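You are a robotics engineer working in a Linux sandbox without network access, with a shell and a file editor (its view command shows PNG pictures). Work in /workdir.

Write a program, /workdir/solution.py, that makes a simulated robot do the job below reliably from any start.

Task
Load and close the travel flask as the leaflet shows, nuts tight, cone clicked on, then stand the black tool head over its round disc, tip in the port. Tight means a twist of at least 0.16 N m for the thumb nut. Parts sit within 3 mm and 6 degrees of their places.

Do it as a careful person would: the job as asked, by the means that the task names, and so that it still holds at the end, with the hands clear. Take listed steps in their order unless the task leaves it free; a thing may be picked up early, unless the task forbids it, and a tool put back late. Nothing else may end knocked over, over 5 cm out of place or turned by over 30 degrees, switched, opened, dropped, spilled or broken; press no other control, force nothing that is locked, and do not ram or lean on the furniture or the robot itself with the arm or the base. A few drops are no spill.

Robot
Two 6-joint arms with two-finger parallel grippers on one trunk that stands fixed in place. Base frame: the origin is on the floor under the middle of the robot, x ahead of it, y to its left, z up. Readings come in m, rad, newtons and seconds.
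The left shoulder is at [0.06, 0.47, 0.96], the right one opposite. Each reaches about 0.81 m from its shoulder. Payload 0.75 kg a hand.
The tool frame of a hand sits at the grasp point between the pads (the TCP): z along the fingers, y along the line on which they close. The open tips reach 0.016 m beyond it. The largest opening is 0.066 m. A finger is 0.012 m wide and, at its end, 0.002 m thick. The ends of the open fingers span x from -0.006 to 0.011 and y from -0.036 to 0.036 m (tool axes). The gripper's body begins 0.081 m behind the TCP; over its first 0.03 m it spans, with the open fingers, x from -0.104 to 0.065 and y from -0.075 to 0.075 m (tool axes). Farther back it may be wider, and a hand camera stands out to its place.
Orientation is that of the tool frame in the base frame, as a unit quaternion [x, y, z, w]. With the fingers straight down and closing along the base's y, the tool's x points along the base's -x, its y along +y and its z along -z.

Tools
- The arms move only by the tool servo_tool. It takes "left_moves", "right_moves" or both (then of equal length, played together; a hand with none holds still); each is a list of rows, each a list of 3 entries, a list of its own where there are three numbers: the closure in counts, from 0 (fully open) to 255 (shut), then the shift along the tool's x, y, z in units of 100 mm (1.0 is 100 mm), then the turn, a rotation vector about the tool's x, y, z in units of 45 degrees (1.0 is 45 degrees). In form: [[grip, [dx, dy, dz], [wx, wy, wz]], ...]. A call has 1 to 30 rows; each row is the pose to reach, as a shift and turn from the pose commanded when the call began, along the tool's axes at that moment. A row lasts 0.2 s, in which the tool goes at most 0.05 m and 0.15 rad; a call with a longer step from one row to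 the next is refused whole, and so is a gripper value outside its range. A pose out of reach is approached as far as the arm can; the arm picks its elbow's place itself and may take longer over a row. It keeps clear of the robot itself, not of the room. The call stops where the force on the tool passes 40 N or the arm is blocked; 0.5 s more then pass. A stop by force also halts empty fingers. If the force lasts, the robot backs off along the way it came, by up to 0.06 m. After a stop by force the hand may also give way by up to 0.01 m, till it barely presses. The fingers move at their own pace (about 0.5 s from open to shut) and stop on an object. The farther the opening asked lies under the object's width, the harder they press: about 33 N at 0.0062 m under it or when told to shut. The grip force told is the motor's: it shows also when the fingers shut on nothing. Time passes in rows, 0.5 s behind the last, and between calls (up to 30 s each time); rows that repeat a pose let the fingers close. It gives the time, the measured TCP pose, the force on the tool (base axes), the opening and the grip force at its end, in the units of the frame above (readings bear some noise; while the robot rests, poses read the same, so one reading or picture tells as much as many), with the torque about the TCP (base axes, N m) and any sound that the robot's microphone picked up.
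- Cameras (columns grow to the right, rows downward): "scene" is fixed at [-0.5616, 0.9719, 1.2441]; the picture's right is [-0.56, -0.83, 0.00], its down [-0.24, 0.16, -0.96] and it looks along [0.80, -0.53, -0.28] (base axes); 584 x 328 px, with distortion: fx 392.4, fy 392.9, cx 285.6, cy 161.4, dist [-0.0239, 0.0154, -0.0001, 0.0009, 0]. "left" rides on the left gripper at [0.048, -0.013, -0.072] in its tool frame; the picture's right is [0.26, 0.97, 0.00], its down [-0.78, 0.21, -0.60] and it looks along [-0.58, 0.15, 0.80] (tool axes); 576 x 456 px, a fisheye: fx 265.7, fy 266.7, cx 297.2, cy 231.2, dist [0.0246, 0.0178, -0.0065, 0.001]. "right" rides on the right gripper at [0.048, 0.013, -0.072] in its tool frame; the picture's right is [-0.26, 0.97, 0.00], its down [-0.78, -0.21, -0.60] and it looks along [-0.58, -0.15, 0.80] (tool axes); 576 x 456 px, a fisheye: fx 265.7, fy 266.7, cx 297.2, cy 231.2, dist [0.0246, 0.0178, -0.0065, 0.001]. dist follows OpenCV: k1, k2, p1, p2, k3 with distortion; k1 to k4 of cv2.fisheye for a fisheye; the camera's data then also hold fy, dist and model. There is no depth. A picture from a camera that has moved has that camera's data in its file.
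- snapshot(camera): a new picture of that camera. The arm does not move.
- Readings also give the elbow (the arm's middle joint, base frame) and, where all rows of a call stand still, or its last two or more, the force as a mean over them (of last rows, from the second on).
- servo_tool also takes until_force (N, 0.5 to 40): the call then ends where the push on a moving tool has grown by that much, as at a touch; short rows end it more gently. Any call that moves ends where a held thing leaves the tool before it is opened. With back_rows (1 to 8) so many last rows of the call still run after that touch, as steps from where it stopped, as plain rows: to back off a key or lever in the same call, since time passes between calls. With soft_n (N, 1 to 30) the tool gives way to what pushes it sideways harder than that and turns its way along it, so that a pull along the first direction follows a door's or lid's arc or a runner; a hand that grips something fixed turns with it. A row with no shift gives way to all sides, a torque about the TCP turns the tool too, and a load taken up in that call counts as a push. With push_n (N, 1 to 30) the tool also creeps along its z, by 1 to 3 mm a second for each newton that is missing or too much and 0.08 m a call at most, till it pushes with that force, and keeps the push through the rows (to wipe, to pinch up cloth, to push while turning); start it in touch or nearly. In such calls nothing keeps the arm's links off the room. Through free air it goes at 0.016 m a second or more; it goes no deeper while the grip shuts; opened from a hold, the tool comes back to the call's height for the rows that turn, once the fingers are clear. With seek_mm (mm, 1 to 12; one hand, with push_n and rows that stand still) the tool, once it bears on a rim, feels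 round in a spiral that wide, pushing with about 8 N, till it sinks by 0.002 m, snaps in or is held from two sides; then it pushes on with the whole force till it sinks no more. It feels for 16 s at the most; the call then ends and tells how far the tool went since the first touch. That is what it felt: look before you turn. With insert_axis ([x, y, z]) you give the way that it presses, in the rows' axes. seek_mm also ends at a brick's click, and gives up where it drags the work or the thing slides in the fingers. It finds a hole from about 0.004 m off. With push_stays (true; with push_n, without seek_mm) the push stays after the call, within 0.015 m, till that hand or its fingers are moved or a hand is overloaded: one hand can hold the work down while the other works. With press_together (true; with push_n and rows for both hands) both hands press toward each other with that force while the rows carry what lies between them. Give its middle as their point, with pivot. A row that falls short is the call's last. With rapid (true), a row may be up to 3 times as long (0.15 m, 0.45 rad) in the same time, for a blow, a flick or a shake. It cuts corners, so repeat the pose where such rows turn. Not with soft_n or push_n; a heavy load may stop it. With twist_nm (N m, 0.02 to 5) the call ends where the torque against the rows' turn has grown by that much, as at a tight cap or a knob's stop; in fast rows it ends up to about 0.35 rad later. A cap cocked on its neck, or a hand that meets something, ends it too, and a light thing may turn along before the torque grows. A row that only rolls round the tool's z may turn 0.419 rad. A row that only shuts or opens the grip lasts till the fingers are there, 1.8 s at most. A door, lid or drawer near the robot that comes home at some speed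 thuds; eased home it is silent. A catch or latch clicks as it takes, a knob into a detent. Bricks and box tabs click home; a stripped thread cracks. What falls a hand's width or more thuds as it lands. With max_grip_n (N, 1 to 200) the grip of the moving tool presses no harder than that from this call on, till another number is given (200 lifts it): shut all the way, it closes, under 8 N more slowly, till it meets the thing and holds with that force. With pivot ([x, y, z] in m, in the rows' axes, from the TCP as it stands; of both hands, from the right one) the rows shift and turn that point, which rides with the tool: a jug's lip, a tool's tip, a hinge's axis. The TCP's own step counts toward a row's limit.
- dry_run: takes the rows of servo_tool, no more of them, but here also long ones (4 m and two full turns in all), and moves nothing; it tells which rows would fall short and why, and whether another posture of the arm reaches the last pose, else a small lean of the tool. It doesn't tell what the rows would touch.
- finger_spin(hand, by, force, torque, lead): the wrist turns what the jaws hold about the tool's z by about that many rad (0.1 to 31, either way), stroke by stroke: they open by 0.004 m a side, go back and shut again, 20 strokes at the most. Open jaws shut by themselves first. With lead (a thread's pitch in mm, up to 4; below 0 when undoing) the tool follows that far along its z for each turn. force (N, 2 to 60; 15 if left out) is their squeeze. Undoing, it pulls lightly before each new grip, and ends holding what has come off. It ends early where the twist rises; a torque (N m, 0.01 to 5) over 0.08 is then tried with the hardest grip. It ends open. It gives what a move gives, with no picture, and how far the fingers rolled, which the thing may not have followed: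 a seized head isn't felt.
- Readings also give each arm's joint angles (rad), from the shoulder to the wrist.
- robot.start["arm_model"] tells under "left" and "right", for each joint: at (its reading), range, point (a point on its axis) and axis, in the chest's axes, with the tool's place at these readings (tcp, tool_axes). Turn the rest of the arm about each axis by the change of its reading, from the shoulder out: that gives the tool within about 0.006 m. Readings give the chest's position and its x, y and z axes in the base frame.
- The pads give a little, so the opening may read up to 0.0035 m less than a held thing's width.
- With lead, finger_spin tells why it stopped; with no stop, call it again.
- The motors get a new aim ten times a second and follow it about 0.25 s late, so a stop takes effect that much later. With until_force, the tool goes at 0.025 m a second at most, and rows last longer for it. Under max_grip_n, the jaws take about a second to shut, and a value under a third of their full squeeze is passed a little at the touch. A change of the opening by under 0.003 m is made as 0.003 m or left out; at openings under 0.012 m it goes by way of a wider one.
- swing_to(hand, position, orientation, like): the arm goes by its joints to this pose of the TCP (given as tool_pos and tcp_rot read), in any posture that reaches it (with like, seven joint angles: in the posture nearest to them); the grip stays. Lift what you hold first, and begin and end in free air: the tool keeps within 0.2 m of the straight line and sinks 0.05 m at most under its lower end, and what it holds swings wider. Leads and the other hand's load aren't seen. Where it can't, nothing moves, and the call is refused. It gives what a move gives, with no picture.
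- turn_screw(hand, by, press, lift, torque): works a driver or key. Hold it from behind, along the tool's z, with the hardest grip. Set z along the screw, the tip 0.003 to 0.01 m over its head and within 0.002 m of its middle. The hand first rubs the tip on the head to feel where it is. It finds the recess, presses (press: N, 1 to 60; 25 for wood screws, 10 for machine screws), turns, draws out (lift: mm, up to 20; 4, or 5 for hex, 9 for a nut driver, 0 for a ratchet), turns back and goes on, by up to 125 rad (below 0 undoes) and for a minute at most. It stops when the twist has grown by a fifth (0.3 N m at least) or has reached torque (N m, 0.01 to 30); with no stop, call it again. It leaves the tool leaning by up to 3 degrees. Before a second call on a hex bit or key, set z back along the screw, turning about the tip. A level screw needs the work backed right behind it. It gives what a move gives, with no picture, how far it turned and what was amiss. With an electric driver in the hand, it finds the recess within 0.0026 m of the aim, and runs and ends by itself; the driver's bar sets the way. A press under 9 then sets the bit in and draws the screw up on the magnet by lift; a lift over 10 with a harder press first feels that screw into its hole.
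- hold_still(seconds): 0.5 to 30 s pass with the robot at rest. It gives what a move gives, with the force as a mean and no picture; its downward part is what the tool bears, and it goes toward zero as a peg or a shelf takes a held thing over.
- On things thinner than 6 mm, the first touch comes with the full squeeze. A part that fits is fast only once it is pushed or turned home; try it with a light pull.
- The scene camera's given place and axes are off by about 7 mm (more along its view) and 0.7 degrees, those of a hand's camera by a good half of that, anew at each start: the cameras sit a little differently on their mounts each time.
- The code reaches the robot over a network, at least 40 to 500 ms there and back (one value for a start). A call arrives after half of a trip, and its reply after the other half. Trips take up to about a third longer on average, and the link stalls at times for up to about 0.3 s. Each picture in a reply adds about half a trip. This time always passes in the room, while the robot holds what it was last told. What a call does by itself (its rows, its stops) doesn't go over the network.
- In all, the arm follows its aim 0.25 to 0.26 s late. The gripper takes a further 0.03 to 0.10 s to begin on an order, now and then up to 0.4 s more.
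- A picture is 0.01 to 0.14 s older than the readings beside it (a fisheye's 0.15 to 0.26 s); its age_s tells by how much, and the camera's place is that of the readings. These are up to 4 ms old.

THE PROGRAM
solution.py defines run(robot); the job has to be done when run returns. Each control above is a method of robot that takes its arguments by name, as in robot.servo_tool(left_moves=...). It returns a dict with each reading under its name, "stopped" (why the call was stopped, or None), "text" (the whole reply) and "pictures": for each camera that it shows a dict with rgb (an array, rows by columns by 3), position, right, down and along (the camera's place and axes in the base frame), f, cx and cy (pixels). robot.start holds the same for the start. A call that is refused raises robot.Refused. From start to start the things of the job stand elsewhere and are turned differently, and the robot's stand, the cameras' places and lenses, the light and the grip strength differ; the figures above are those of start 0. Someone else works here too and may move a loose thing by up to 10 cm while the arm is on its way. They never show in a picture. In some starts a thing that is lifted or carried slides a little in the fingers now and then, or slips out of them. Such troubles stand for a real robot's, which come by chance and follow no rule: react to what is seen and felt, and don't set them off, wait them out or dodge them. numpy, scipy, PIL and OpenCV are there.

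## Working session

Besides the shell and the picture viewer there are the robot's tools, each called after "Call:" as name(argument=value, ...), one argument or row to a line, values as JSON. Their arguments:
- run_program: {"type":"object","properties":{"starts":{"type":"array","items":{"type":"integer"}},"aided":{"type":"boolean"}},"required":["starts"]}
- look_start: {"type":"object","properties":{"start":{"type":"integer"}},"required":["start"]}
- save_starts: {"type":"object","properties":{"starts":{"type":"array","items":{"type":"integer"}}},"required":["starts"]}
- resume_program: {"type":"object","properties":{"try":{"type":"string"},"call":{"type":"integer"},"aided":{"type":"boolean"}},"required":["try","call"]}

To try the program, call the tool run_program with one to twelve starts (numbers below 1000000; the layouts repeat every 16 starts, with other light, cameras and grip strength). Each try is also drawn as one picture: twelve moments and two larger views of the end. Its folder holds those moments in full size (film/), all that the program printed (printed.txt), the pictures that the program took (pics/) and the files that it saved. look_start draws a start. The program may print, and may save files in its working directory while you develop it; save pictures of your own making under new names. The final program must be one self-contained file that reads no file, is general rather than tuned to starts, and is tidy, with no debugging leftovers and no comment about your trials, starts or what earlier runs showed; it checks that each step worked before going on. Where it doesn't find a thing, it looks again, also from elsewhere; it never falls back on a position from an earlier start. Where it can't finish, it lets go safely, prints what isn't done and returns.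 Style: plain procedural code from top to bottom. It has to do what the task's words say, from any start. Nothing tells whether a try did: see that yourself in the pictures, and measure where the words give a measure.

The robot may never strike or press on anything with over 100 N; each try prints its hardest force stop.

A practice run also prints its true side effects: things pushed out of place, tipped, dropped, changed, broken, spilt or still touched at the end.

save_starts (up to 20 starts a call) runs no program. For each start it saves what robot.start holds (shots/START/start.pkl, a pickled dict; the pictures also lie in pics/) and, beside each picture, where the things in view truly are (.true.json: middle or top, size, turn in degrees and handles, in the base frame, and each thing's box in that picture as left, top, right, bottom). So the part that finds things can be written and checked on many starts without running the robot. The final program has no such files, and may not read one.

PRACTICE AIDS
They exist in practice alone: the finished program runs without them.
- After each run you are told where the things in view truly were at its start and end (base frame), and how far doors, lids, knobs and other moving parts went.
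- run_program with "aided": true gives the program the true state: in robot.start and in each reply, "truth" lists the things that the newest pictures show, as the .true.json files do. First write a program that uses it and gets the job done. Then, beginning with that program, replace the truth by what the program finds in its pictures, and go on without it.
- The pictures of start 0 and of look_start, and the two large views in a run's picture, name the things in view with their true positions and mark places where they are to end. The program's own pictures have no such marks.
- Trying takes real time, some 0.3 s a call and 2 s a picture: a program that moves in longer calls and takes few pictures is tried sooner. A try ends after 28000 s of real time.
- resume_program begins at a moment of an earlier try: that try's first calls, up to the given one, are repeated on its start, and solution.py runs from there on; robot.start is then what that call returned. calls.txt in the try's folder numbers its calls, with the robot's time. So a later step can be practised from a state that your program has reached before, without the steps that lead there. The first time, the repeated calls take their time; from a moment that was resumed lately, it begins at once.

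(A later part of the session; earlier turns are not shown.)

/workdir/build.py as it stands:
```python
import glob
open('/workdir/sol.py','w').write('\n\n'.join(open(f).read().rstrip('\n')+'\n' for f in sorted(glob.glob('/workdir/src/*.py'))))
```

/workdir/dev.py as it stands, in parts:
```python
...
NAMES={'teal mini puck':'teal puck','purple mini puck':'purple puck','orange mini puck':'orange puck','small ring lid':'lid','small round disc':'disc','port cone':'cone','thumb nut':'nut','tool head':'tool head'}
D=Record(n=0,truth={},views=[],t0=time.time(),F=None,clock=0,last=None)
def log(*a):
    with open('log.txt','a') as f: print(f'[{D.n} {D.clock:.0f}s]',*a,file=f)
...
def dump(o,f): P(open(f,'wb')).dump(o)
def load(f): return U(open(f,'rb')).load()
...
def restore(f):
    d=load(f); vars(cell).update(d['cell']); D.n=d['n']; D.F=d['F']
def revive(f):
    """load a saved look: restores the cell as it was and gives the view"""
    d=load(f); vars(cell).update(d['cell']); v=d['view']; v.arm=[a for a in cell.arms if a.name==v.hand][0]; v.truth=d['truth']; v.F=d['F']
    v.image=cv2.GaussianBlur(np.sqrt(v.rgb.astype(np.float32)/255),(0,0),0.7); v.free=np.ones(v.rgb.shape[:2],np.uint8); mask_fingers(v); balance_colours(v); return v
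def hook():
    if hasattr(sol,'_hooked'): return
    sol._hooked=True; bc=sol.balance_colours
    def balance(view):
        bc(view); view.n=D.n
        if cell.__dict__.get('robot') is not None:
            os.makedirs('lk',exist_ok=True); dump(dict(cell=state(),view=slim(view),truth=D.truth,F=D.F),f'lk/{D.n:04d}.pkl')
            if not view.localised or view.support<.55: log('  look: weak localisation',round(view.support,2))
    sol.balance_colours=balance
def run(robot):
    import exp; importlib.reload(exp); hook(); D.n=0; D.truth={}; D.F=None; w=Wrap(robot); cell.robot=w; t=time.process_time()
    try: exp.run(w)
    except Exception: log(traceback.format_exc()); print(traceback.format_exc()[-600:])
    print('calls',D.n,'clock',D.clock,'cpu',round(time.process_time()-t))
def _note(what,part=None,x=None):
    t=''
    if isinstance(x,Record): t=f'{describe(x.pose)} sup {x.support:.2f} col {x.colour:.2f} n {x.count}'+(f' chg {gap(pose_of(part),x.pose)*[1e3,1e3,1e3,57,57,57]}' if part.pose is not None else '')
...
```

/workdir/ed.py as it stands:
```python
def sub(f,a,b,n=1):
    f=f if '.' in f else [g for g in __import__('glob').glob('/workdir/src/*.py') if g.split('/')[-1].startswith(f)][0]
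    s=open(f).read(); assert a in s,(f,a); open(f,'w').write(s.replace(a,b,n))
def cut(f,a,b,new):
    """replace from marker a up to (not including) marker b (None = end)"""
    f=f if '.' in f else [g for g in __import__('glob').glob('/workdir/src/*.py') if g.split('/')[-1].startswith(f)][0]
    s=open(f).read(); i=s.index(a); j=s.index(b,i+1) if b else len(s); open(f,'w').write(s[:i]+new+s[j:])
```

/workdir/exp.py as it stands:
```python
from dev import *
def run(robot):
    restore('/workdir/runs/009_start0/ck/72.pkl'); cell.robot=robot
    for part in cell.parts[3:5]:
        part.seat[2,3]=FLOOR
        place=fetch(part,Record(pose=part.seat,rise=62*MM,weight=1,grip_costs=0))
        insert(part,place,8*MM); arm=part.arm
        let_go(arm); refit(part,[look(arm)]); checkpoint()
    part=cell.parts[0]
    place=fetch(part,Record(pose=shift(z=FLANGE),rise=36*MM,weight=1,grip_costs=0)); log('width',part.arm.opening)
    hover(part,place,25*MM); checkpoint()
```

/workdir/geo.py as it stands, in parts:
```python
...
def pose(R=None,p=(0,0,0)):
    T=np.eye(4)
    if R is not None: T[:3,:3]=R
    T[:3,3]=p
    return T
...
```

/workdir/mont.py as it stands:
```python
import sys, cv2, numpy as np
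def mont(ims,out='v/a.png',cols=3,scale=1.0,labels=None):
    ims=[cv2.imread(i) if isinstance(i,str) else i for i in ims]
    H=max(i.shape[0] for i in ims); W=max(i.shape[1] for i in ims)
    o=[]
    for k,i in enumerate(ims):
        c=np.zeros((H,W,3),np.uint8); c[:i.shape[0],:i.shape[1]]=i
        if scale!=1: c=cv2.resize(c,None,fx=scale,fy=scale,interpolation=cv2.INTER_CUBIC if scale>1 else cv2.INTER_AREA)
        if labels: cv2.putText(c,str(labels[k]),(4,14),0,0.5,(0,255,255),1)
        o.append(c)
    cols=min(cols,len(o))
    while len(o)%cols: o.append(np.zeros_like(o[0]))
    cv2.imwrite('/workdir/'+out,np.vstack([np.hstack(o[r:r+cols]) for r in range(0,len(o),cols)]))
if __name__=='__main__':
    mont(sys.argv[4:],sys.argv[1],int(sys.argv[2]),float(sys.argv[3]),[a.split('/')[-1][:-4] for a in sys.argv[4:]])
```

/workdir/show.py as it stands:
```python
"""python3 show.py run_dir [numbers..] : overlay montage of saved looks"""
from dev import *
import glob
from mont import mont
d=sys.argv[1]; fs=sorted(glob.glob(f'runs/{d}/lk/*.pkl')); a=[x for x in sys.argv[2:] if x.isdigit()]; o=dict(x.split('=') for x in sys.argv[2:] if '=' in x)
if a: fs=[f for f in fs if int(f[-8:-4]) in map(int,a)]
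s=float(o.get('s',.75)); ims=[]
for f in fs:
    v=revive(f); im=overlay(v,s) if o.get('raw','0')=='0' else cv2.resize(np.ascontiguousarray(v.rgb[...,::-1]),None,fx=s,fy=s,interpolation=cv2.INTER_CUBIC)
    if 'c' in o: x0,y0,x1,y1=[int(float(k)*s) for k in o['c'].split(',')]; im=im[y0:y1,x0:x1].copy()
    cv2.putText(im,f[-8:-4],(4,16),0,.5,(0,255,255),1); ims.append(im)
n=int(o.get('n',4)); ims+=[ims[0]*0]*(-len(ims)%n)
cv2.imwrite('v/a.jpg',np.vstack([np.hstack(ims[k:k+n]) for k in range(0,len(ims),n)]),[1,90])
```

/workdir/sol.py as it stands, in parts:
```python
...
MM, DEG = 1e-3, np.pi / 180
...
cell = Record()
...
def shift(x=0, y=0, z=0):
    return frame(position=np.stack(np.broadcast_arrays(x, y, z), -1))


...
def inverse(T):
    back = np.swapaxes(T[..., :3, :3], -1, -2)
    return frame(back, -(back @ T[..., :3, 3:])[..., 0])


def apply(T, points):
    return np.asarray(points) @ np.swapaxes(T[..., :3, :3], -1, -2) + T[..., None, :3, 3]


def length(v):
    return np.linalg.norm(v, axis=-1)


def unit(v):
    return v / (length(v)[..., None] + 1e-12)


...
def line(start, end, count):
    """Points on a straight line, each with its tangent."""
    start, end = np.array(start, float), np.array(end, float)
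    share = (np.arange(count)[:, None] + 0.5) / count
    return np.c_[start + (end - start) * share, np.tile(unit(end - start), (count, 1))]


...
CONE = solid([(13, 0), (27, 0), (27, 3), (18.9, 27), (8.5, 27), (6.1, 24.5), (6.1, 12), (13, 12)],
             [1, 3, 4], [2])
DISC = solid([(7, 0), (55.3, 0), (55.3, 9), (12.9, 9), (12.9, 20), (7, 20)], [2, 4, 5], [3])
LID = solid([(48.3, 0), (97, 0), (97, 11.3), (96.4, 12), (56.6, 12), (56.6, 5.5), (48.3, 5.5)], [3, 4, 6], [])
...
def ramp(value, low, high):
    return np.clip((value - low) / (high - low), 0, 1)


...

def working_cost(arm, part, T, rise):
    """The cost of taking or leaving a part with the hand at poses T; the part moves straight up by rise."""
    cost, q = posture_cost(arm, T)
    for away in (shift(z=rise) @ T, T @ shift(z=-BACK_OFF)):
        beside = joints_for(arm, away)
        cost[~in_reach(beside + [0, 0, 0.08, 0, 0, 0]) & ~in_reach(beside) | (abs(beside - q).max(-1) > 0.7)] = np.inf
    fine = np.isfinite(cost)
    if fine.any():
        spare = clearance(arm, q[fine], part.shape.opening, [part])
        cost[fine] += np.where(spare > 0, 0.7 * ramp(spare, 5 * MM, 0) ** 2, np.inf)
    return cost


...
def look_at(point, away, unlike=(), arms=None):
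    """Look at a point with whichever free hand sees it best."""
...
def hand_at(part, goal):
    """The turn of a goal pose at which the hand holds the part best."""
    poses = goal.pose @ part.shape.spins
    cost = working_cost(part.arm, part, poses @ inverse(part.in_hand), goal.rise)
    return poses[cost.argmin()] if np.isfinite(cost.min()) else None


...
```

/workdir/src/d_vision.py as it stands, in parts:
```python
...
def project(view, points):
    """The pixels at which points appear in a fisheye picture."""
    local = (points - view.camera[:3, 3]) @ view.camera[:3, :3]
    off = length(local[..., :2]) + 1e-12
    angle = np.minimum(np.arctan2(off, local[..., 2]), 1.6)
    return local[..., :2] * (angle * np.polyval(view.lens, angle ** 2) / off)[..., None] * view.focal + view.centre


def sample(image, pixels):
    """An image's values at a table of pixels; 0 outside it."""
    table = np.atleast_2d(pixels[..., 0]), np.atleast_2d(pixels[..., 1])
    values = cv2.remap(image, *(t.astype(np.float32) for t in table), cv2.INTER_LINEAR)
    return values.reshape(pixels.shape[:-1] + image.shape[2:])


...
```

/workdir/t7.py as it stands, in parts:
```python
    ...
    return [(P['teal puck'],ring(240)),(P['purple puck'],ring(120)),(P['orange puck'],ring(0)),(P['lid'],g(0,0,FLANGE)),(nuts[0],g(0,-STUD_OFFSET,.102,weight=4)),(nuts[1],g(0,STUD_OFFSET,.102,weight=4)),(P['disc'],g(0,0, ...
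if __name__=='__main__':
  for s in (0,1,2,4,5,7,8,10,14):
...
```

Call:
resume_program(
  try="009_start0",
  call=72,
  aided=true,
)

```text
start 0: the program ran to its end; ended at 260 s after 72 calls; force stops 0; side effects: dw orange is still touched; picture: runs/010_start0/film.png
truly, at the start (base frame, m): orange mini puck middle [0.44, -0.128, 0.83], turned -180.0 degrees; purple mini puck middle [0.51, -0.209, 0.828], turned 44.0 degrees; teal mini puck middle [0.337, -0.16, 0.83], turned -90.0 degrees; small ring lid middle [0.415, 0.405, 0.814], turned -90.0 degrees; small round disc middle [0.46, -0.005, 0.818], turned -90.0 degrees; tool head middle [0.605, -0.004, 0.825], turned 147.0 degrees; thumb nut middle [0.292, -0.094, 0.812], turned 88.0 degrees; thumb nut middle [0.498, -0.115, 0.815], turned -50.0 degrees; port cone middle [0.347, 0.025, 0.821], turned -90.0 degrees; travel flask middle [0.415, 0.18, 0.864], turned -90.0 degrees; flask board middle [0.415, 0.155, 0.808], turned -90.0 degrees; yellow cable tag middle [0.381, -0.548, 0.825], turned to 0.0 degrees (shut -70.0, open 70.0); small spot lamp middle [0.598, -0.515, 0.943], turned -90.0 degrees
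truly, at the end (base frame, m): orange mini puck middle [0.439, -0.126, 0.852], turned -180.0 degrees; small ring lid middle [0.415, 0.405, 0.814], turned -90.0 degrees; small round disc middle [0.46, -0.005, 0.818], turned -90.0 degrees; tool head middle [0.605, -0.004, 0.825], turned 147.0 degrees; thumb nut middle [0.292, -0.094, 0.812], turned 88.0 degrees; thumb nut middle [0.498, -0.115, 0.815], turned -50.0 degrees; port cone middle [0.347, 0.025, 0.821], turned -90.0 degrees; left shutter lamp middle [0.602, -0.223, 0.885], turned -90.0 degrees; x-ray lamp middle [0.564, -0.3, 0.885], turned -90.0 degrees; flask board middle [0.415, 0.155, 0.808], turned -90.0 degrees; right shutter lamp middle [0.549, -0.376, 0.885], turned -90.0 degrees; travel flask middle [0.415, 0.18, 0.864], turned -90.0 degrees; small spot lamp middle [0.598, -0.515, 0.943], turned -90.0 degrees; yellow cable tag middle [0.381, -0.548, 0.825], turned to 0.0 degrees (shut -70.0, open 70.0); scan button middle [0.738, 0.1, 0.863], slid to -0.0 (shut 0.0, open 0.003); right mirror knob middle [0.695, -0.453, 1.033], turned to 40.0 degrees (shut -150.0, open 150.0)
truly, parts that move: yellow cable tag turns from -70 (shut) to 70 (open) degrees: 0 at the start, 0 to 0 on the way, 0 at the end; left mirror knob turns from -150 (shut) to 150 (open) degrees: 0 at the start, 0 to 0 on the way, 0 at the end; left shutter button slides from 0 (shut) to 3 (open) mm: -0 at the start, -0 to -0 on the way, -0 at the end; scan button slides from 0 (shut) to 3 (open) mm: -0 at the start, -0 to -0 on the way, -0 at the end; cream cable tag turns from -70 (shut) to 70 (open) degrees: -0 at the start, -0 to -0 on the way, -0 at the end; x-ray off button slides from 0 (shut) to 3 (open) mm: -0 at the start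, -0 to -0 on the way, -0 at the end; right shutter button slides from 0 (shut) to 3 (open) mm: -0 at the start, -0 to -0 on the way, -0 at the end; right mirror knob turns from -150 (shut) to 150 (open) degrees: 40 at the start, 40 to 40 on the way, 40 at the end
recent call last):
  File "/workdir/dev.py", line 76, in run
    try: exp.run(w)
         ~~~~~~~^^^
  File "/workdir/exp.py", line 6, in run
    place=fetch(part,Record(pose=part.seat,rise=62*MM,weight=1,grip_costs=0))
  File "/workdir/sol.py", line 1320, in fetch
    return carry(part, goal)
  File "/workdir/sol.py", line 1303, in carry
    travel(part.arm, shift(z=goal.rise) @ place @ inverse(part.in_hand))
                     ~~~~~~~~~~~~~~~~~~~^~~~~~~
ValueError: matmul: Input operand 1 does not have enough dimensions (has 0, gufunc core with signature (n?,k),(k,m?)->(n?,m?) requires 1)

calls 144 clock 259.9 cpu 7
```

```bash
cd /workdir; grep -v -e '^  ' runs/010_start0/log.txt | cut -c1-190 | head -40
```

```text
[72 126s] plan purple puck right last False cost 2.32 to [ -80.3 -320.5    0. ] lean 18
[78 142s]   look: weak localisation 0.74
[78 142s] refit purple puck [  95.9 -381.2   -1.3] lean 17.2 az -90 sup 0.68 col 0.64 n 93 chg [ 0.3  0.8 -1.8 -0.3 -0.   0. ] | true-est [-0.9 -1.3  0.3] tilt 18
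[81 146s]   look: weak localisation 0.0
[81 146s] refit purple puck [  95.7 -380.6   -1.4] lean 17.5 az -88 sup 0.72 col 0.65 n 70 chg [-0.3  0.5 -0.2  0.2  0.5 -0. ] | true-est [-0.8 -1.8  0.4] tilt 18
[82 148s] grip purple puck [-0.9  0.7  0.6 -0.1  0.1  0.1]
[86 152s]   look: weak localisation 0.0
[86 152s] in hand purple puck [  94.2 -382.1   25.2] lean 17.1 az -85 sup 0.74 col 0.59 n 57 chg [ 0.4 -0.4  0.8  0.4 -0.2 -0. ] | true-est [-0.7 -2.4 -0.2] tilt 17
[90 160s]   look: weak localisation 0.84
[90 160s] in hand purple puck [ -81.3 -322.    30.9] lean 1.2 az 81 sup 0.68 col 0.64 n 58 chg [-0.1 -0.4  0.8 -0.5  0.8  0. ] | true-est [-0.8  0.5 -1.9] tilt 0
[92 165s] sunk purple puck [-1.4  0.9  1.8  0.   0.4  0.3]
[92 165s] force purple puck [2.4 4.2 7.2]
[94 169s] plan purple puck left last True cost 0.57 to [-17.6  31.   36. ] lean 31
[101 188s] refit purple puck [ -83.1 -321.4   -2.4] lean 0.6 az -23 sup 0.79 col 0.61 n 98 chg [-1.1  0.5 -4.2  0.5 -0.2  0. ] | true-est [-0.1  1.4  2.4] tilt 0
[104 191s] refit purple puck [ -83.4 -320.9   -1.5] lean 0.6 az -30 sup 0.78 col 0.57 n 71 chg [ 0.1  0.5  0.9 -0.  -0.1 -0. ] | true-est [0.2 1.  1.5] tilt 0
[106 195s] grip purple puck [ 0.2  0.1 -2.  -0.   0.2 -0. ]
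[110 200s]   look: weak localisation 0.87
[110 200s] in hand purple puck [ -82.4 -318.9   21.5] lean 1.5 az -87 sup 0.77 col 0.59 n 54 chg [-0.4  0.2  0.6 -0.7  0.1  0. ] | true-est [0.3 0.5 1.5] tilt 1
[115 213s] in hand purple puck [-19.1  33.7  98.7] lean 1.3 az -43 sup 0.67 col 0.62 n 56 chg [-0.5  0.2  0.7  0.2  0.6  0. ] | true-est [-0.2 -1.3  1.3] tilt 1
[118 217s] in hand purple puck [-17.6  32.2  47.9] lean 0.1 az 34 sup 0.73 col 0.18 n 55 chg [ 0.3 -0.1  0.1 -0.1 -0.4 -0. ] | true-est [-0.5 -1.2  0.1] tilt 0
[118 217s] hover purple puck [0.1 1.2]
[121 219s] in hand purple puck [-16.3  31.2  46.7] lean 0.1 az 147 sup 0.70 col 0.21 n 55 chg [-0.  0. -0.  0.  0.  0.] | true-est [-0.6 -1.2  0.3] tilt 1
[121 219s] hover purple puck [1.3 0.2]
[124 222s] in hand purple puck [-18.   32.4  46.5] lean 0.3 az -42 sup 0.74 col 0.15 n 55 chg [ 0.   0.   0.1  0.  -0.1  0. ] | true-est [-1.1 -1.3  0.5] tilt 1
[124 222s] hover purple puck [-0.3  1.4]
[125 225s] sunk purple puck [-0.7  1.2 -0.   0.1  0.3  0. ]
[125 225s] force purple puck [ 1.7 -0.6  4.6]
[129 230s] refit purple puck [-18.4  32.5  35.5] lean 0.2 az 51 sup 0.65 col 0.11 n 97 chg [-0.7 -0.3 -0.5 -0.3 -0.3  0. ] | true-est [ 0.3 -0.6  0.5] tilt 0
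[129 230s] == checkpoint 129 
[129 230s] plan orange puck left last True cost 1.37 to [36.3 -0.1 36. ] lean 38
[134 246s] refit orange puck [  25. -308.   -0.] lean 0.0 az -28 sup 0.59 col 0.67 n 101 chg [-0.3 -0.3 -0.9  0.3  0.5 -0. ] | true-est [-0. -0.  0.] tilt 0
[137 250s] refit orange puck [  24.9 -307.9   -0. ] lean 0.0 az -70 sup 0.65 col 0.68 n 75 chg [-0.1  0.1  0.   0.  -0.   0. ] | true-est [ 0.1 -0.1  0. ] tilt 0
[140 255s] grip orange puck [-2.5 -0.2  1.9  0.  -0.   0.1]
[144 260s] in hand orange puck [  23.8 -306.    21.8] lean 1.3 az -51 sup 0.77 col 0.60 n 46 chg [ 0.3  0.6 -0.1 -0.1 -0.7  0. ] | true-est [-0.1  0.4  0.2] tilt 1
[144 260s] Traceback (most recent call last):
ValueError: matmul: Input operand 1 does not have enough dimensions (has 0, gufunc core with signature (n?,k),(k,m?)->(n?,m?) requires 1)
```

```bash
cd /workdir; python3 - <<'E'
from ed import *
sub('f','def working_cost(arm, part, T, rise):','def working_cost(arm, part, T, rise, least=0):')
sub('f','np.where(spare > 0, 0.7 * ramp(spare, 5 * MM, 0) ** 2, np.inf)','np.where(spare > least, 0.7 * np.maximum(1 - spare / (5 * MM), 0) ** 2, np.inf)')
sub('i','poses @ inverse(part.in_hand), goal.rise)','poses @ inverse(part.in_hand), goal.rise, least=-3 * MM)')
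sub('dev.py',"    sol.balance_colours=balance\n","""    sol.balance_colours=balance
    mv=sol.move
    def move(arm,vias,*a,**k):
        q0=arm.q.copy(); known=arm.aim_known; r=mv(arm,vias,*a,**k)
        with open('moves.pkl','ab') as f: pickle.dump(dict(n=D.n,arm=arm.name,path=np.vstack([q0,vias]),q=arm.q,aim=arm.aim,known=known and arm.aim_known,part=arm.part and arm.part.name,pace=(a+(k.get('pace'),))[0],force=arm.force),f)
        return r
    sol.move=move
""")
sub('dev.py',"if not view.localised or view.support<.55:","if view.localised and view.support<.55:")
sub('dev.py',"print(traceback.format_exc()[-600:])","print(traceback.format_exc()[-200:])")
sub('exp.py',"009_start0/ck/72","010_start0/ck/129")
sub('exp.py',"[3:5]","[4:5]")
E
python3 build.py
```

```text
(no output)
```

Call:
resume_program(
  try="010_start0",
  call=129,
  aided=true,
)

```text
start 0: the program ran to its end; ended at 320 s after 57 calls; force stops 0; side effects: dw ring is still touched; picture: runs/011_start0/film.png
truly, at the start (base frame, m): orange mini puck middle [0.44, -0.128, 0.83], turned -180.0 degrees; purple mini puck middle [0.51, -0.209, 0.828], turned 44.0 degrees; teal mini puck middle [0.337, -0.16, 0.83], turned -90.0 degrees; small ring lid middle [0.415, 0.405, 0.814], turned -90.0 degrees; small round disc middle [0.46, -0.005, 0.818], turned -90.0 degrees; tool head middle [0.605, -0.004, 0.825], turned 147.0 degrees; thumb nut middle [0.292, -0.094, 0.812], turned 88.0 degrees; thumb nut middle [0.498, -0.115, 0.815], turned -50.0 degrees; port cone middle [0.347, 0.025, 0.821], turned -90.0 degrees; travel flask middle [0.415, 0.18, 0.864], turned -90.0 degrees; flask board middle [0.415, 0.155, 0.808], turned -90.0 degrees; yellow cable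 tag middle [0.381, -0.548, 0.825], turned to 0.0 degrees (shut -70.0, open 70.0); small spot lamp middle [0.598, -0.515, 0.943], turned -90.0 degrees
truly, at the end (base frame, m): orange mini puck middle [0.451, 0.179, 0.866], turned -88.0 degrees; purple mini puck middle [0.397, 0.212, 0.866], turned 162.0 degrees; teal mini puck middle [0.396, 0.148, 0.866], turned 163.0 degrees; small ring lid middle [0.415, 0.18, 0.926], turned -91.0 degrees; small round disc middle [0.46, -0.005, 0.818], turned -90.0 degrees; tool head middle [0.605, -0.004, 0.825], turned 147.0 degrees; thumb nut middle [0.292, -0.094, 0.812], turned 88.0 degrees; thumb nut middle [0.498, -0.115, 0.815], turned -51.0 degrees; port cone middle [0.347, 0.025, 0.821], turned -90.0 degrees; travel flask middle [0.415, 0.18, 0.864], turned -90.0 degrees; flask board middle [0.415, 0.155, 0.808], turned -90.0 degrees; white sample pin middle [0.59, 0.434, 0.831], turned -90.0 degrees; red sample pin middle [0.61, 0.419, 0.831], turned -90.0 degrees; red sample puck middle [0.61, 0.44, 0.812], turned -90.0 degrees; yellow sample pin middle [0.598, 0.457, 0.831], turned -90.0 degrees; blue sample pin middle [0.63, 0.434, 0.831], turned -90.0 degrees
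truly, parts that move: yellow cable tag turns from -70 (shut) to 70 (open) degrees: 0 at the start, 0 to 0 on the way, 0 at the end; right mirror knob turns from -150 (shut) to 150 (open) degrees: 40 at the start, 40 to 40 on the way, 40 at the end; left mirror knob turns from -150 (shut) to 150 (open) degrees: 0 at the start, 0 to 0 on the way, 0 at the end; right shutter button slides from 0 (shut) to 3 (open) mm: -0 at the start, -0 to -0 on the way, -0 at the end; scan button slides from 0 (shut) to 3 (open) mm: -0 at the start, -0 to -0 on the way, -0 at the end; cream cable tag turns from -70 (shut) to 70 (open) degrees: -0 at the start, -0 to -0 on the way, -0 at the end; left shutter button slides from 0 (shut) to 3 (open) mm: -0 at the start, -0 to -0 on the way, -0 at the end; x-ray start button slides from 0 (shut) to 3 (open) mm: -0 at the start, -0 to -0 on the way, -0 at the end
calls 186 clock 320.1 cpu 7
```

```bash
cd /workdir; grep -v -e '^  ' runs/011_start0/log.txt | cut -c1-190 | tail -22; python3 show.py 011_start0 $(ls runs/011_start0/lk | tail -6 | cut -c1-4) s=1 n=3
```

```text
[152 272s] in hand orange puck [35.6  1.4 44. ] lean 0.4 az -35 sup 0.65 col 0.37 n 48 chg [-0.  0. -0.  0. -0. -0.] | true-est [-0.7 -1.4 -0. ] tilt 1
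[152 272s] hover orange puck [-0.7  1.6]
[155 275s] in hand orange puck [36.3 -0.1 45. ] lean 0.7 az -12 sup 0.67 col 0.34 n 49 chg [ 0.1 -0.2  0.1 -0.3 -0.1  0. ] | true-est [-0.6 -0.8 -0. ] tilt 1
[155 275s] hover orange puck [-0. -0.]
[156 278s] sunk orange puck [-1.2  0.1  0.5 -0.1  0.4  0. ]
[156 278s] force orange puck [ 1.1 -2.2  5.9]
[160 283s] refit orange puck [35.1  0.4 38.8] lean 1.9 az -52 sup 0.59 col 0.32 n 100 chg [ 1.6 -1.4  2.3 -1.8 -0.1  0. ] | true-est [ 0.4 -0.8 -2.8] tilt 0
[160 283s] == checkpoint 160 
[160 283s] plan lid left last True cost 0.59 to [ 0.  0. 90.] lean 0
[165 292s] refit lid [ -0.7 225.2   1.2] lean 0.2 az 14 sup 0.72 col 0.87 n 168 chg [-0.5 -0.2  1.  -0.2  0.3 -0. ] | true-est [ 0.7 -0.2 -1.2] tilt 0
[168 296s] refit lid [ -1.2 225.3   1.7] lean 0.3 az 20 sup 0.66 col 0.85 n 129 chg [-0.4  0.1  0.5 -0.1  0.1 -0. ] | true-est [ 1.1 -0.3 -1.7] tilt 0
[169 298s] grip lid [ 0.9 -0.6 -0.6 -0.1  0.1  0.2]
[173 303s] in hand lid [ -2.5 226.5  30.2] lean 0.5 az -3 sup 0.62 col 0.54 n 84 chg [-1.4  1.5 -0.1  0.3 -0.2 -0. ] | true-est [ 0.5 -0.5 -2.2] tilt 0
[177 312s] in hand lid [  2.9  -0.2 126. ] lean 1.0 az 41 sup 0.54 col 0.91 n 89 chg [ 1.2  0.6 -0.1 -0.7  1.1 -0.1] | true-est [-2.  -0.9 -2. ] tilt 1
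[177 312s] width 0.0479
[180 314s] in hand lid [  1.7   1.  113.8] lean 0.3 az 100 sup 0.58 col 0.93 n 91 chg [-0.1 -0.   0.5 -0.4  0.1 -0.1] | true-est [-1.7 -1.  -2.8] tilt 2
[180 314s] hover lid [1.7 1. ]
[183 317s] in hand lid [  1.7   1.1 114.3] lean 0.2 az 151 sup 0.55 col 0.93 n 87 chg [-0.1  0.   0.2 -0.1  0.1 -0.1] | true-est [-1.7 -1.1 -3.3] tilt 3
[183 317s] hover lid [1.7 1.1]
[186 320s] in hand lid [  1.5   1.  114.9] lean 0.2 az 158 sup 0.57 col 0.93 n 87 chg [-0.   0.   0.2 -0.1  0.1 -0.1] | true-est [-1.5 -1.  -2.9] tilt 3
[186 320s] hover lid [1.5 1. ]
[186 320s] == checkpoint 186 
```

View /workdir/v/a.jpg

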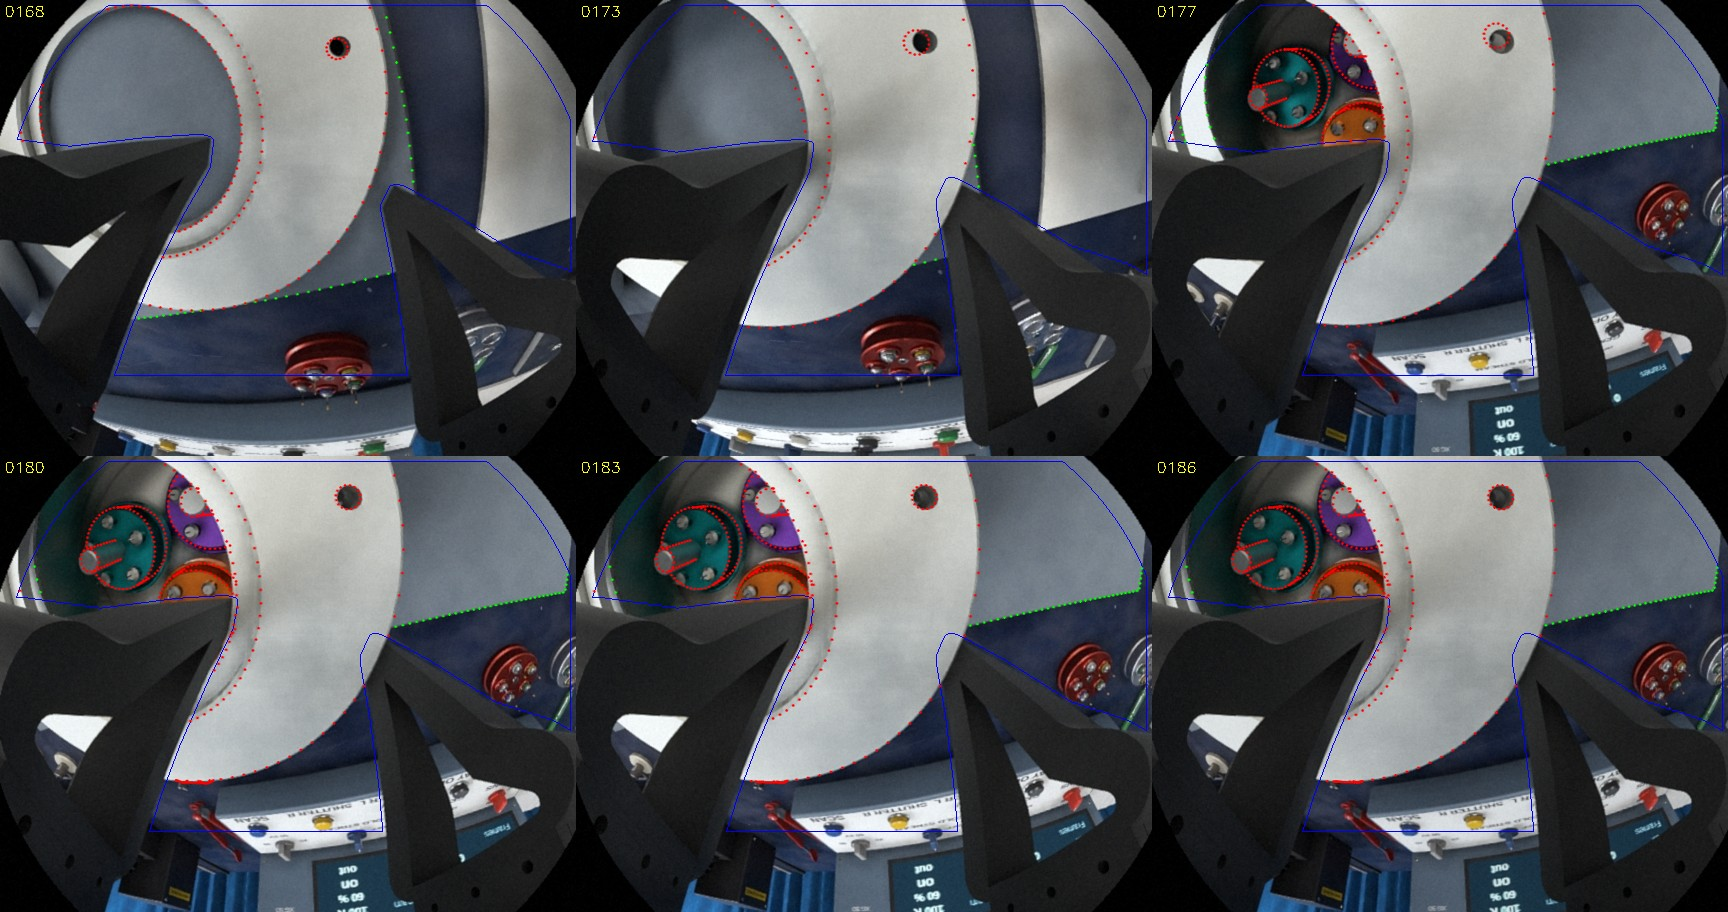

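```bash
cd /workdir; python3 show.py 011_start0 165 168 s=2.2 n=2 raw=1 c=10,0,410,330
```

```text
(no output)
```

View /workdir/v/a.jpg

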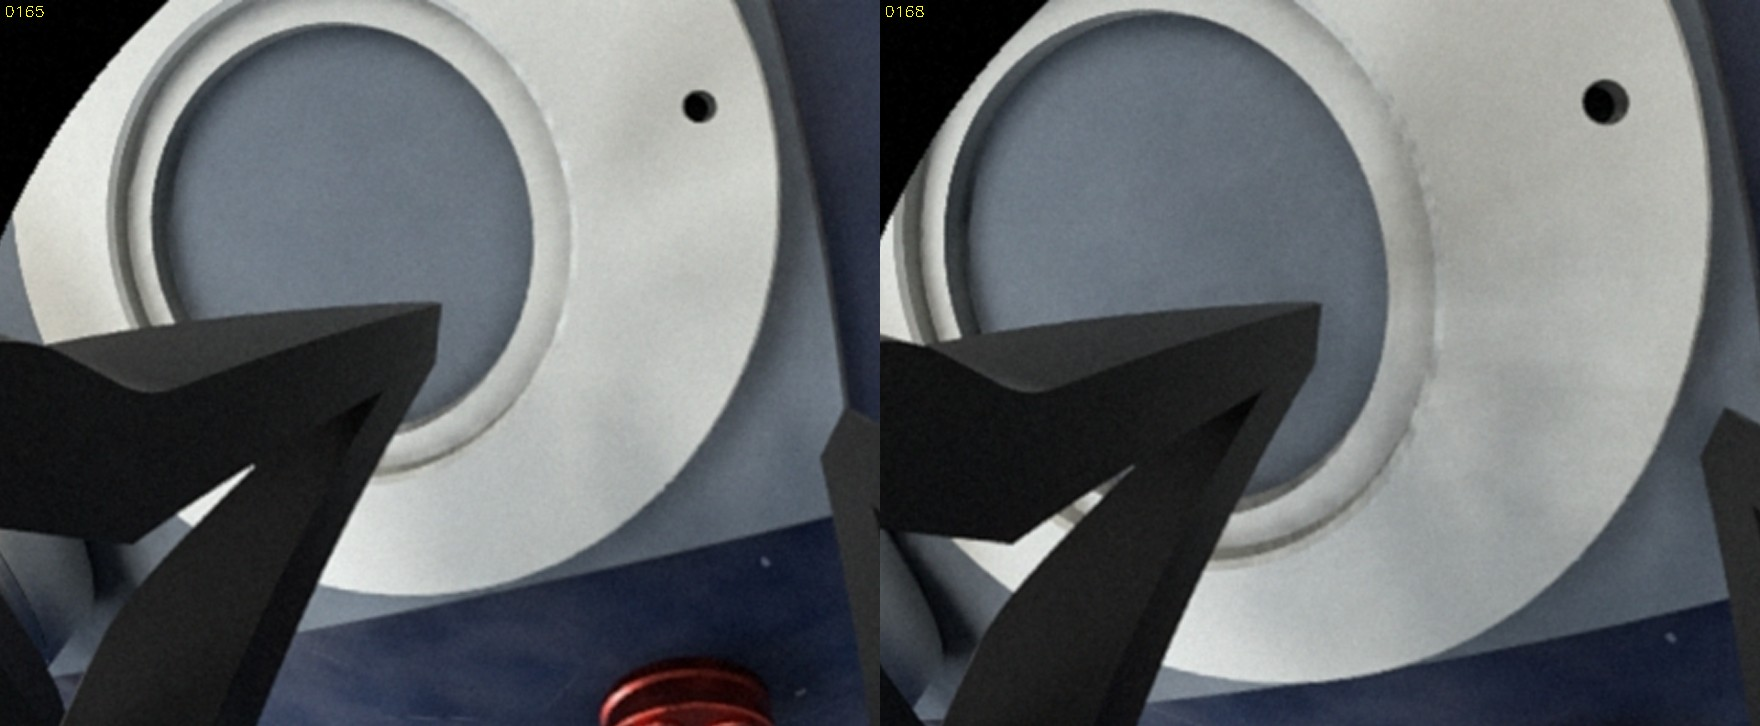

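```bash
cd /workdir; export OMP_NUM_THREADS=1; cat > tomo.py <<'E'
from dev import *
import glob
def tomo(items,r0,r1,z0,z1,step=.2):
    """items: (view,T). mean edge strength on circles (r,z)"""
    R,Zs=np.meshgrid(np.arange(r0,r1,step)*MM,np.arange(z1,z0,-step)*MM); acc=np.zeros(R.shape); wt=np.zeros(R.shape)+1e-6
    for v,T in items:
        gx,gy=(cv2.Sobel(v.image,cv2.CV_32F,*o,ksize=1)/2 for o in((1,0),(0,1)))
        w=1/length(v.camera[:3,3]-T[:3,3])**2
        for a in np.arange(0,360,4)*DEG:
            P=apply(T,np.stack([R*np.cos(a),R*np.sin(a),Zs],-1)); u=project(v,P); t=unit(project(v,P+1e-4*(T[:3,:3]@[-np.sin(a),np.cos(a),0]))-u)
            g=length(sample(gx,u)*t[...,1:]-sample(gy,u)*t[...,:1]); f=sample(v.free,u)
            acc+=w*f*np.sqrt(g); wt+=w*f
    return acc/wt
def render(m,r0,r1,z0,z1,prof=None,px=14,step=.2):
    m=(m-np.percentile(m,5))/(m.max()-np.percentile(m,5)); im=cv2.applyColorMap((np.clip(m,0,1)*255).astype(np.uint8),cv2.COLORMAP_INFERNO)
    im=cv2.resize(im,None,fx=px*step,fy=px*step,interpolation=cv2.INTER_CUBIC); f=lambda r,z:(int((r-r0+step/2)*px),int((z1-z+step/2)*px))
    for r in range(int(np.ceil(r0/2))*2,int(r1),2): cv2.line(im,f(r,z0+.5),f(r,z0),(255,255,255)); cv2.putText(im,str(r),(f(r,z0)[0]-8,im.shape[0]-10),0,.35,(255,255,255))
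    for z in range(int(np.ceil(z0/2))*2+2,int(z1),2): cv2.line(im,f(r0,z),f(r0+.5,z),(255,255,255)); cv2.putText(im,str(z),(9,f(0,z)[1]+4),0,.35,(255,255,255))
    if prof is not None: cv2.polylines(im,[np.array([f(*p) for p in prof*1e3])],True,(0,255,0),1)
    return im
def stack(ims,out='v/a.jpg'):
    h=max(i.shape[0] for i in ims); cv2.imwrite(out,np.hstack([np.pad(i,((0,h-i.shape[0]),(0,6),(0,0))) for i in ims]),[1,90])
def looks(pat):
    return [revive(f) for f in sorted(glob.glob(pat))]
if __name__=='__main__':
    S=looks('runs/008_start[012]/lk/*.pkl')
    near=lambda T,d,vs:[(v,T) for v in vs if length(v.camera[:3,3]-T[:3,3])<d and sample(v.free,project(v,T[None,:3,3]))[0]]
    T=shift(0,.225,0); it=near(T,.36,S)+[(v,T) for v in looks('runs/011_start0/lk/016[58].pkl')]; print(len(it))
    ims=[render(tomo(it,*b),*b,LID.profile) for b in((44,64,-3,17),(88,102,-3,17))]
    T=shift(.045,-.185,0); it=near(T,.33,S); print(len(it))
    ims+=[render(tomo(it,*b),*b,DISC.profile) for b in((3,19,3,27),(48,60,-3,15))]
    T=shift(-.068,-.155,0); it=near(T,.33,S); print(len(it))
    ims+=[render(tomo(it,*b),*b,CONE.profile) for b in((3,32,-3,32),)]
    stack(ims)
E
python3 tomo.py
```

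```text
5
11
9
```

View /workdir/v/a.jpg

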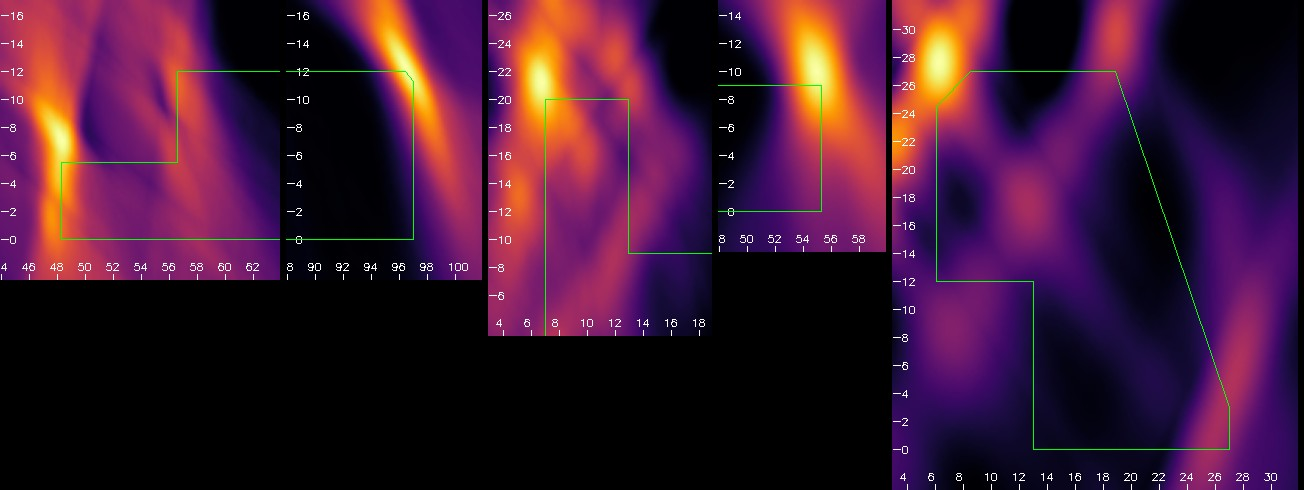

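```bash
cd /workdir; python3 - <<'E'
import json
for t in json.load(open(__import__('glob').glob('shots/0/pics/*scene.true.json')[0])):
    if any(k in t['name'] for k in('mini','lid','disc','nut','cone','travel','board','tool')): print({k:v for k,v in t.items() if k in('name','size','centre')})
E
cat > exp.py <<'E'
from dev import *
def run(robot):
    restore('/workdir/runs/008_start2/ck/37.pkl'); cell.robot=robot
    L,R=cell.arms; P={p.name:p for p in cell.parts}
    mid=lambda n:(P[n].pose@P[n].shape.middle)[:3,3]
    for arm,pt,away,k in((L,[0,.225,.01],.09,5),(L,[0,.083,.1],.06,3),(L,[0,0,.08],.09,4),(R,[0,-.083,.1],.06,2),(R,mid('disc'),.075,5),(R,mid('cone'),.07,5),(R,mid('second nut'),.075,4),(R,mid('purple puck'),.07,4),(R,mid('tool head'),.08,5)):
        vs=[]
        for _ in range(k):
            v=look_at(np.array(pt),away,vs,[arm])
            if v: vs.append(v)
        log(pt,[round(float(v.support),2) for v in vs])
E
```

```text
Traceback (most recent call last):
  File "<stdin>", line 3, in <module>
  File "<stdin>", line 3, in <genexpr>
TypeError: string indices must be integers, not 'str'
```

Call:
resume_program(
  try="008_start2",
  call=37,
  aided=true,
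)

```text
start 2: the program ran to its end; ended at 334 s after 134 calls; force stops 0; side effects: none; picture: runs/012_start2/film.png
truly, at the start (base frame, m): orange mini puck middle [0.515, -0.26, 0.83], turned -90.0 degrees; purple mini puck middle [0.582, -0.218, 0.83], turned 81.0 degrees; teal mini puck middle [0.406, -0.282, 0.83], turned 167.0 degrees; small ring lid middle [0.515, 0.305, 0.814], turned -90.0 degrees; small round disc middle [0.56, -0.105, 0.818], turned -90.0 degrees; tool head middle [0.705, -0.104, 0.825], turned 147.0 degrees; thumb nut middle [0.413, -0.157, 0.815], turned -52.0 degrees; thumb nut middle [0.467, -0.197, 0.815], turned -90.0 degrees; port cone middle [0.447, -0.075, 0.821], turned -90.0 degrees; travel flask middle [0.515, 0.08, 0.864], turned -90.0 degrees; flask board middle [0.515, 0.055, 0.808], turned -90.0 degrees; x-ray lamp middle [0.663, -0.4, 0.885], turned -90.0 degrees; right shutter lamp middle [0.649, -0.476, 0.885], turned -90.0 degrees; left shutter lamp middle [0.702, -0.323, 0.885], turned -90.0 degrees; left mirror knob middle [0.79, -0.338, 1.039], turned to 0.0 degrees (shut -150.0, open 150.0)
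truly, at the end (base frame, m): orange mini puck middle [0.515, -0.26, 0.83], turned -90.0 degrees; purple mini puck middle [0.582, -0.218, 0.83], turned 81.0 degrees; teal mini puck middle [0.406, -0.282, 0.83], turned 167.0 degrees; small ring lid middle [0.515, 0.305, 0.814], turned -90.0 degrees; small round disc middle [0.56, -0.105, 0.818], turned -90.0 degrees; tool head middle [0.705, -0.104, 0.825], turned 147.0 degrees; thumb nut middle [0.413, -0.157, 0.815], turned -52.0 degrees; thumb nut middle [0.467, -0.197, 0.815], turned -90.0 degrees; port cone middle [0.447, -0.075, 0.821], turned -90.0 degrees; left shutter lamp middle [0.702, -0.323, 0.885], turned -90.0 degrees; scan button middle [0.838, 0.0, 0.863], slid to -0.0 (shut 0.0, open 0.003); flask board middle [0.515, 0.055, 0.808], turned -90.0 degrees; travel flask middle [0.515, 0.08, 0.864], turned -90.0 degrees; x-ray lamp middle [0.663, -0.4, 0.885], turned -90.0 degrees; right shutter button middle [0.838, 0.09, 0.863], slid to -0.0 (shut 0.0, open 0.003); voltage dial middle [0.91, 0.014, 0.866], turned to 270.0 degrees (shut 0.0, open 270.0)
truly, parts that move: left mirror knob turns from -150 (shut) to 150 (open) degrees: 0 at the start, 0 to 0 on the way, 0 at the end; x-ray off button slides from 0 (shut) to 3 (open) mm: -0 at the start, -0 to -0 on the way, -0 at the end; x-ray start button slides from 0 (shut) to 3 (open) mm: -0 at the start, -0 to -0 on the way, -0 at the end; right shutter button slides from 0 (shut) to 3 (open) mm: -0 at the start, -0 to -0 on the way, -0 at the end; scan button slides from 0 (shut) to 3 (open) mm: -0 at the start, -0 to -0 on the way, -0 at the end; right mirror knob turns from -150 (shut) to 150 (open) degrees: 40 at the start, 40 to 40 on the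 way, 40 at the end; left shutter button slides from 0 (shut) to 3 (open) mm: -0 at the start, -0 to -0 on the way, -0 at the end; cream cable tag turns from -70 (shut) to 70 (open) degrees: -0 at the start, -0 to -0 on the way, -0 at the end
calls 171 clock 333.8 cpu 4
```

```bash
cd /workdir; export OMP_NUM_THREADS=1; cat runs/012_start2/log.txt | cut -c1-120; ls runs/012_start2/lk | tr '\n' ' ' | sed 's/.pkl//g'; python3 - <<'E'
from dev import *
d=load('runs/012_start2/lk/'+sorted(os.listdir('runs/012_start2/lk'))[-1])
for k,ts in d['truth'].items():
    if k in NAMES or 'flask' in k: print(k,[(t['centre'],t.get('size')) for t in ts])
# crops centred on the looked-at parts
import glob
fs=sorted(glob.glob('runs/012_start2/lk/*.pkl')); ims=[]
for idx,name,half in[(range(14,19),'disc',.03),(range(19,24),'cone',.034),(range(24,28),'second nut',.018),(range(28,29),'purple puck',.034)]:
  for i in idx:
    v=revive(fs[i]); p=[p for p in cell.parts if p.name==name][0]; c=(p.pose@p.shape.middle)[:3,3]; u=project(v,c[None])[0]; h=half/length(c-v.camera[:3,3])*266
    M=np.array([[h/160,0,u[0]-h],[0,h/160,u[1]-h]]); ims.append(cv2.warpAffine(np.ascontiguousarray(v.rgb[...,::-1]),M,(320,320),flags=cv2.INTER_CUBIC|cv2.WARP_INVERSE_MAP))
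cv2.imwrite('v/a.jpg',np.vstack([np.hstack(ims[k:k+5]) for k in(0,5,10)]))
E
```

```text
[56 105s] [0, 0.225, 0.01] [0.77, 0.94, 0.93, 0.68, 0.77]
[66 124s] [0, 0.083, 0.1] [0.78, 0.78, 0.79]
[80 153s] [0, 0, 0.08] [0.81, 0.74, 0.77, 0.81]
[90 176s] [0, -0.083, 0.1] [0.8, 0.74]
[107 209s] [ 0.  -0.2  0. ] [0.9, 0.92, 0.96, 0.76, 0.91]
[125 242s] [-0.1 -0.2  0. ] [0.86, 0.81, 0.87, 0.89, 0.7]
[139 270s] [-0.1 -0.2  0. ] [0.97, 0.92, 0.89, 0.88]
[152 292s] [ 0.1 -0.3  0. ] [0.97, 0.96, 0.92, 0.85]
[171 334s] [ 0.2 -0.2  0. ] [0.81, 0.96, 0.93, 0.68, 0.88]
0042 0046 0049 0053 0056 0059 0063 0066 0069 0073 0076 0080 0086 0090 0094 0098 0101 0104 0107 0110 0114 0118 0121 0125 0128 0131 0135 0139 0142 0146 0149 0152 0156 0160 0163 0167 0171 purple mini puck [([0.582, -0.218, 0.83], [0.05, 0.05, 0.044])]
small round disc [([0.56, -0.105, 0.818], [0.11, 0.11, 0.02])]
tool head [([0.705, -0.104, 0.825], [0.066, 0.057, 0.185])]
orange mini puck [([0.515, -0.26, 0.83], [0.05, 0.05, 0.044])]
flask leaflet [([0.532, 0.642, 0.933], [0.42, 0.193, 0.265])]
flask board [([0.515, 0.055, 0.808], [0.71, 0.22, 0.016])]
thumb nut [([0.413, -0.157, 0.815], [0.024, 0.024, 0.015]), ([0.467, -0.197, 0.815], [0.024, 0.024, 0.015])]
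travel flask [([0.515, 0.08, 0.864], [0.196, 0.196, 0.112])]
small ring lid [([0.515, 0.305, 0.814], [0.189, 0.188, 0.012])]
port cone [([0.447, -0.075, 0.821], [0.054, 0.054, 0.027])]
teal mini puck [([0.406, -0.282, 0.83], [0.05, 0.05, 0.044])]
```

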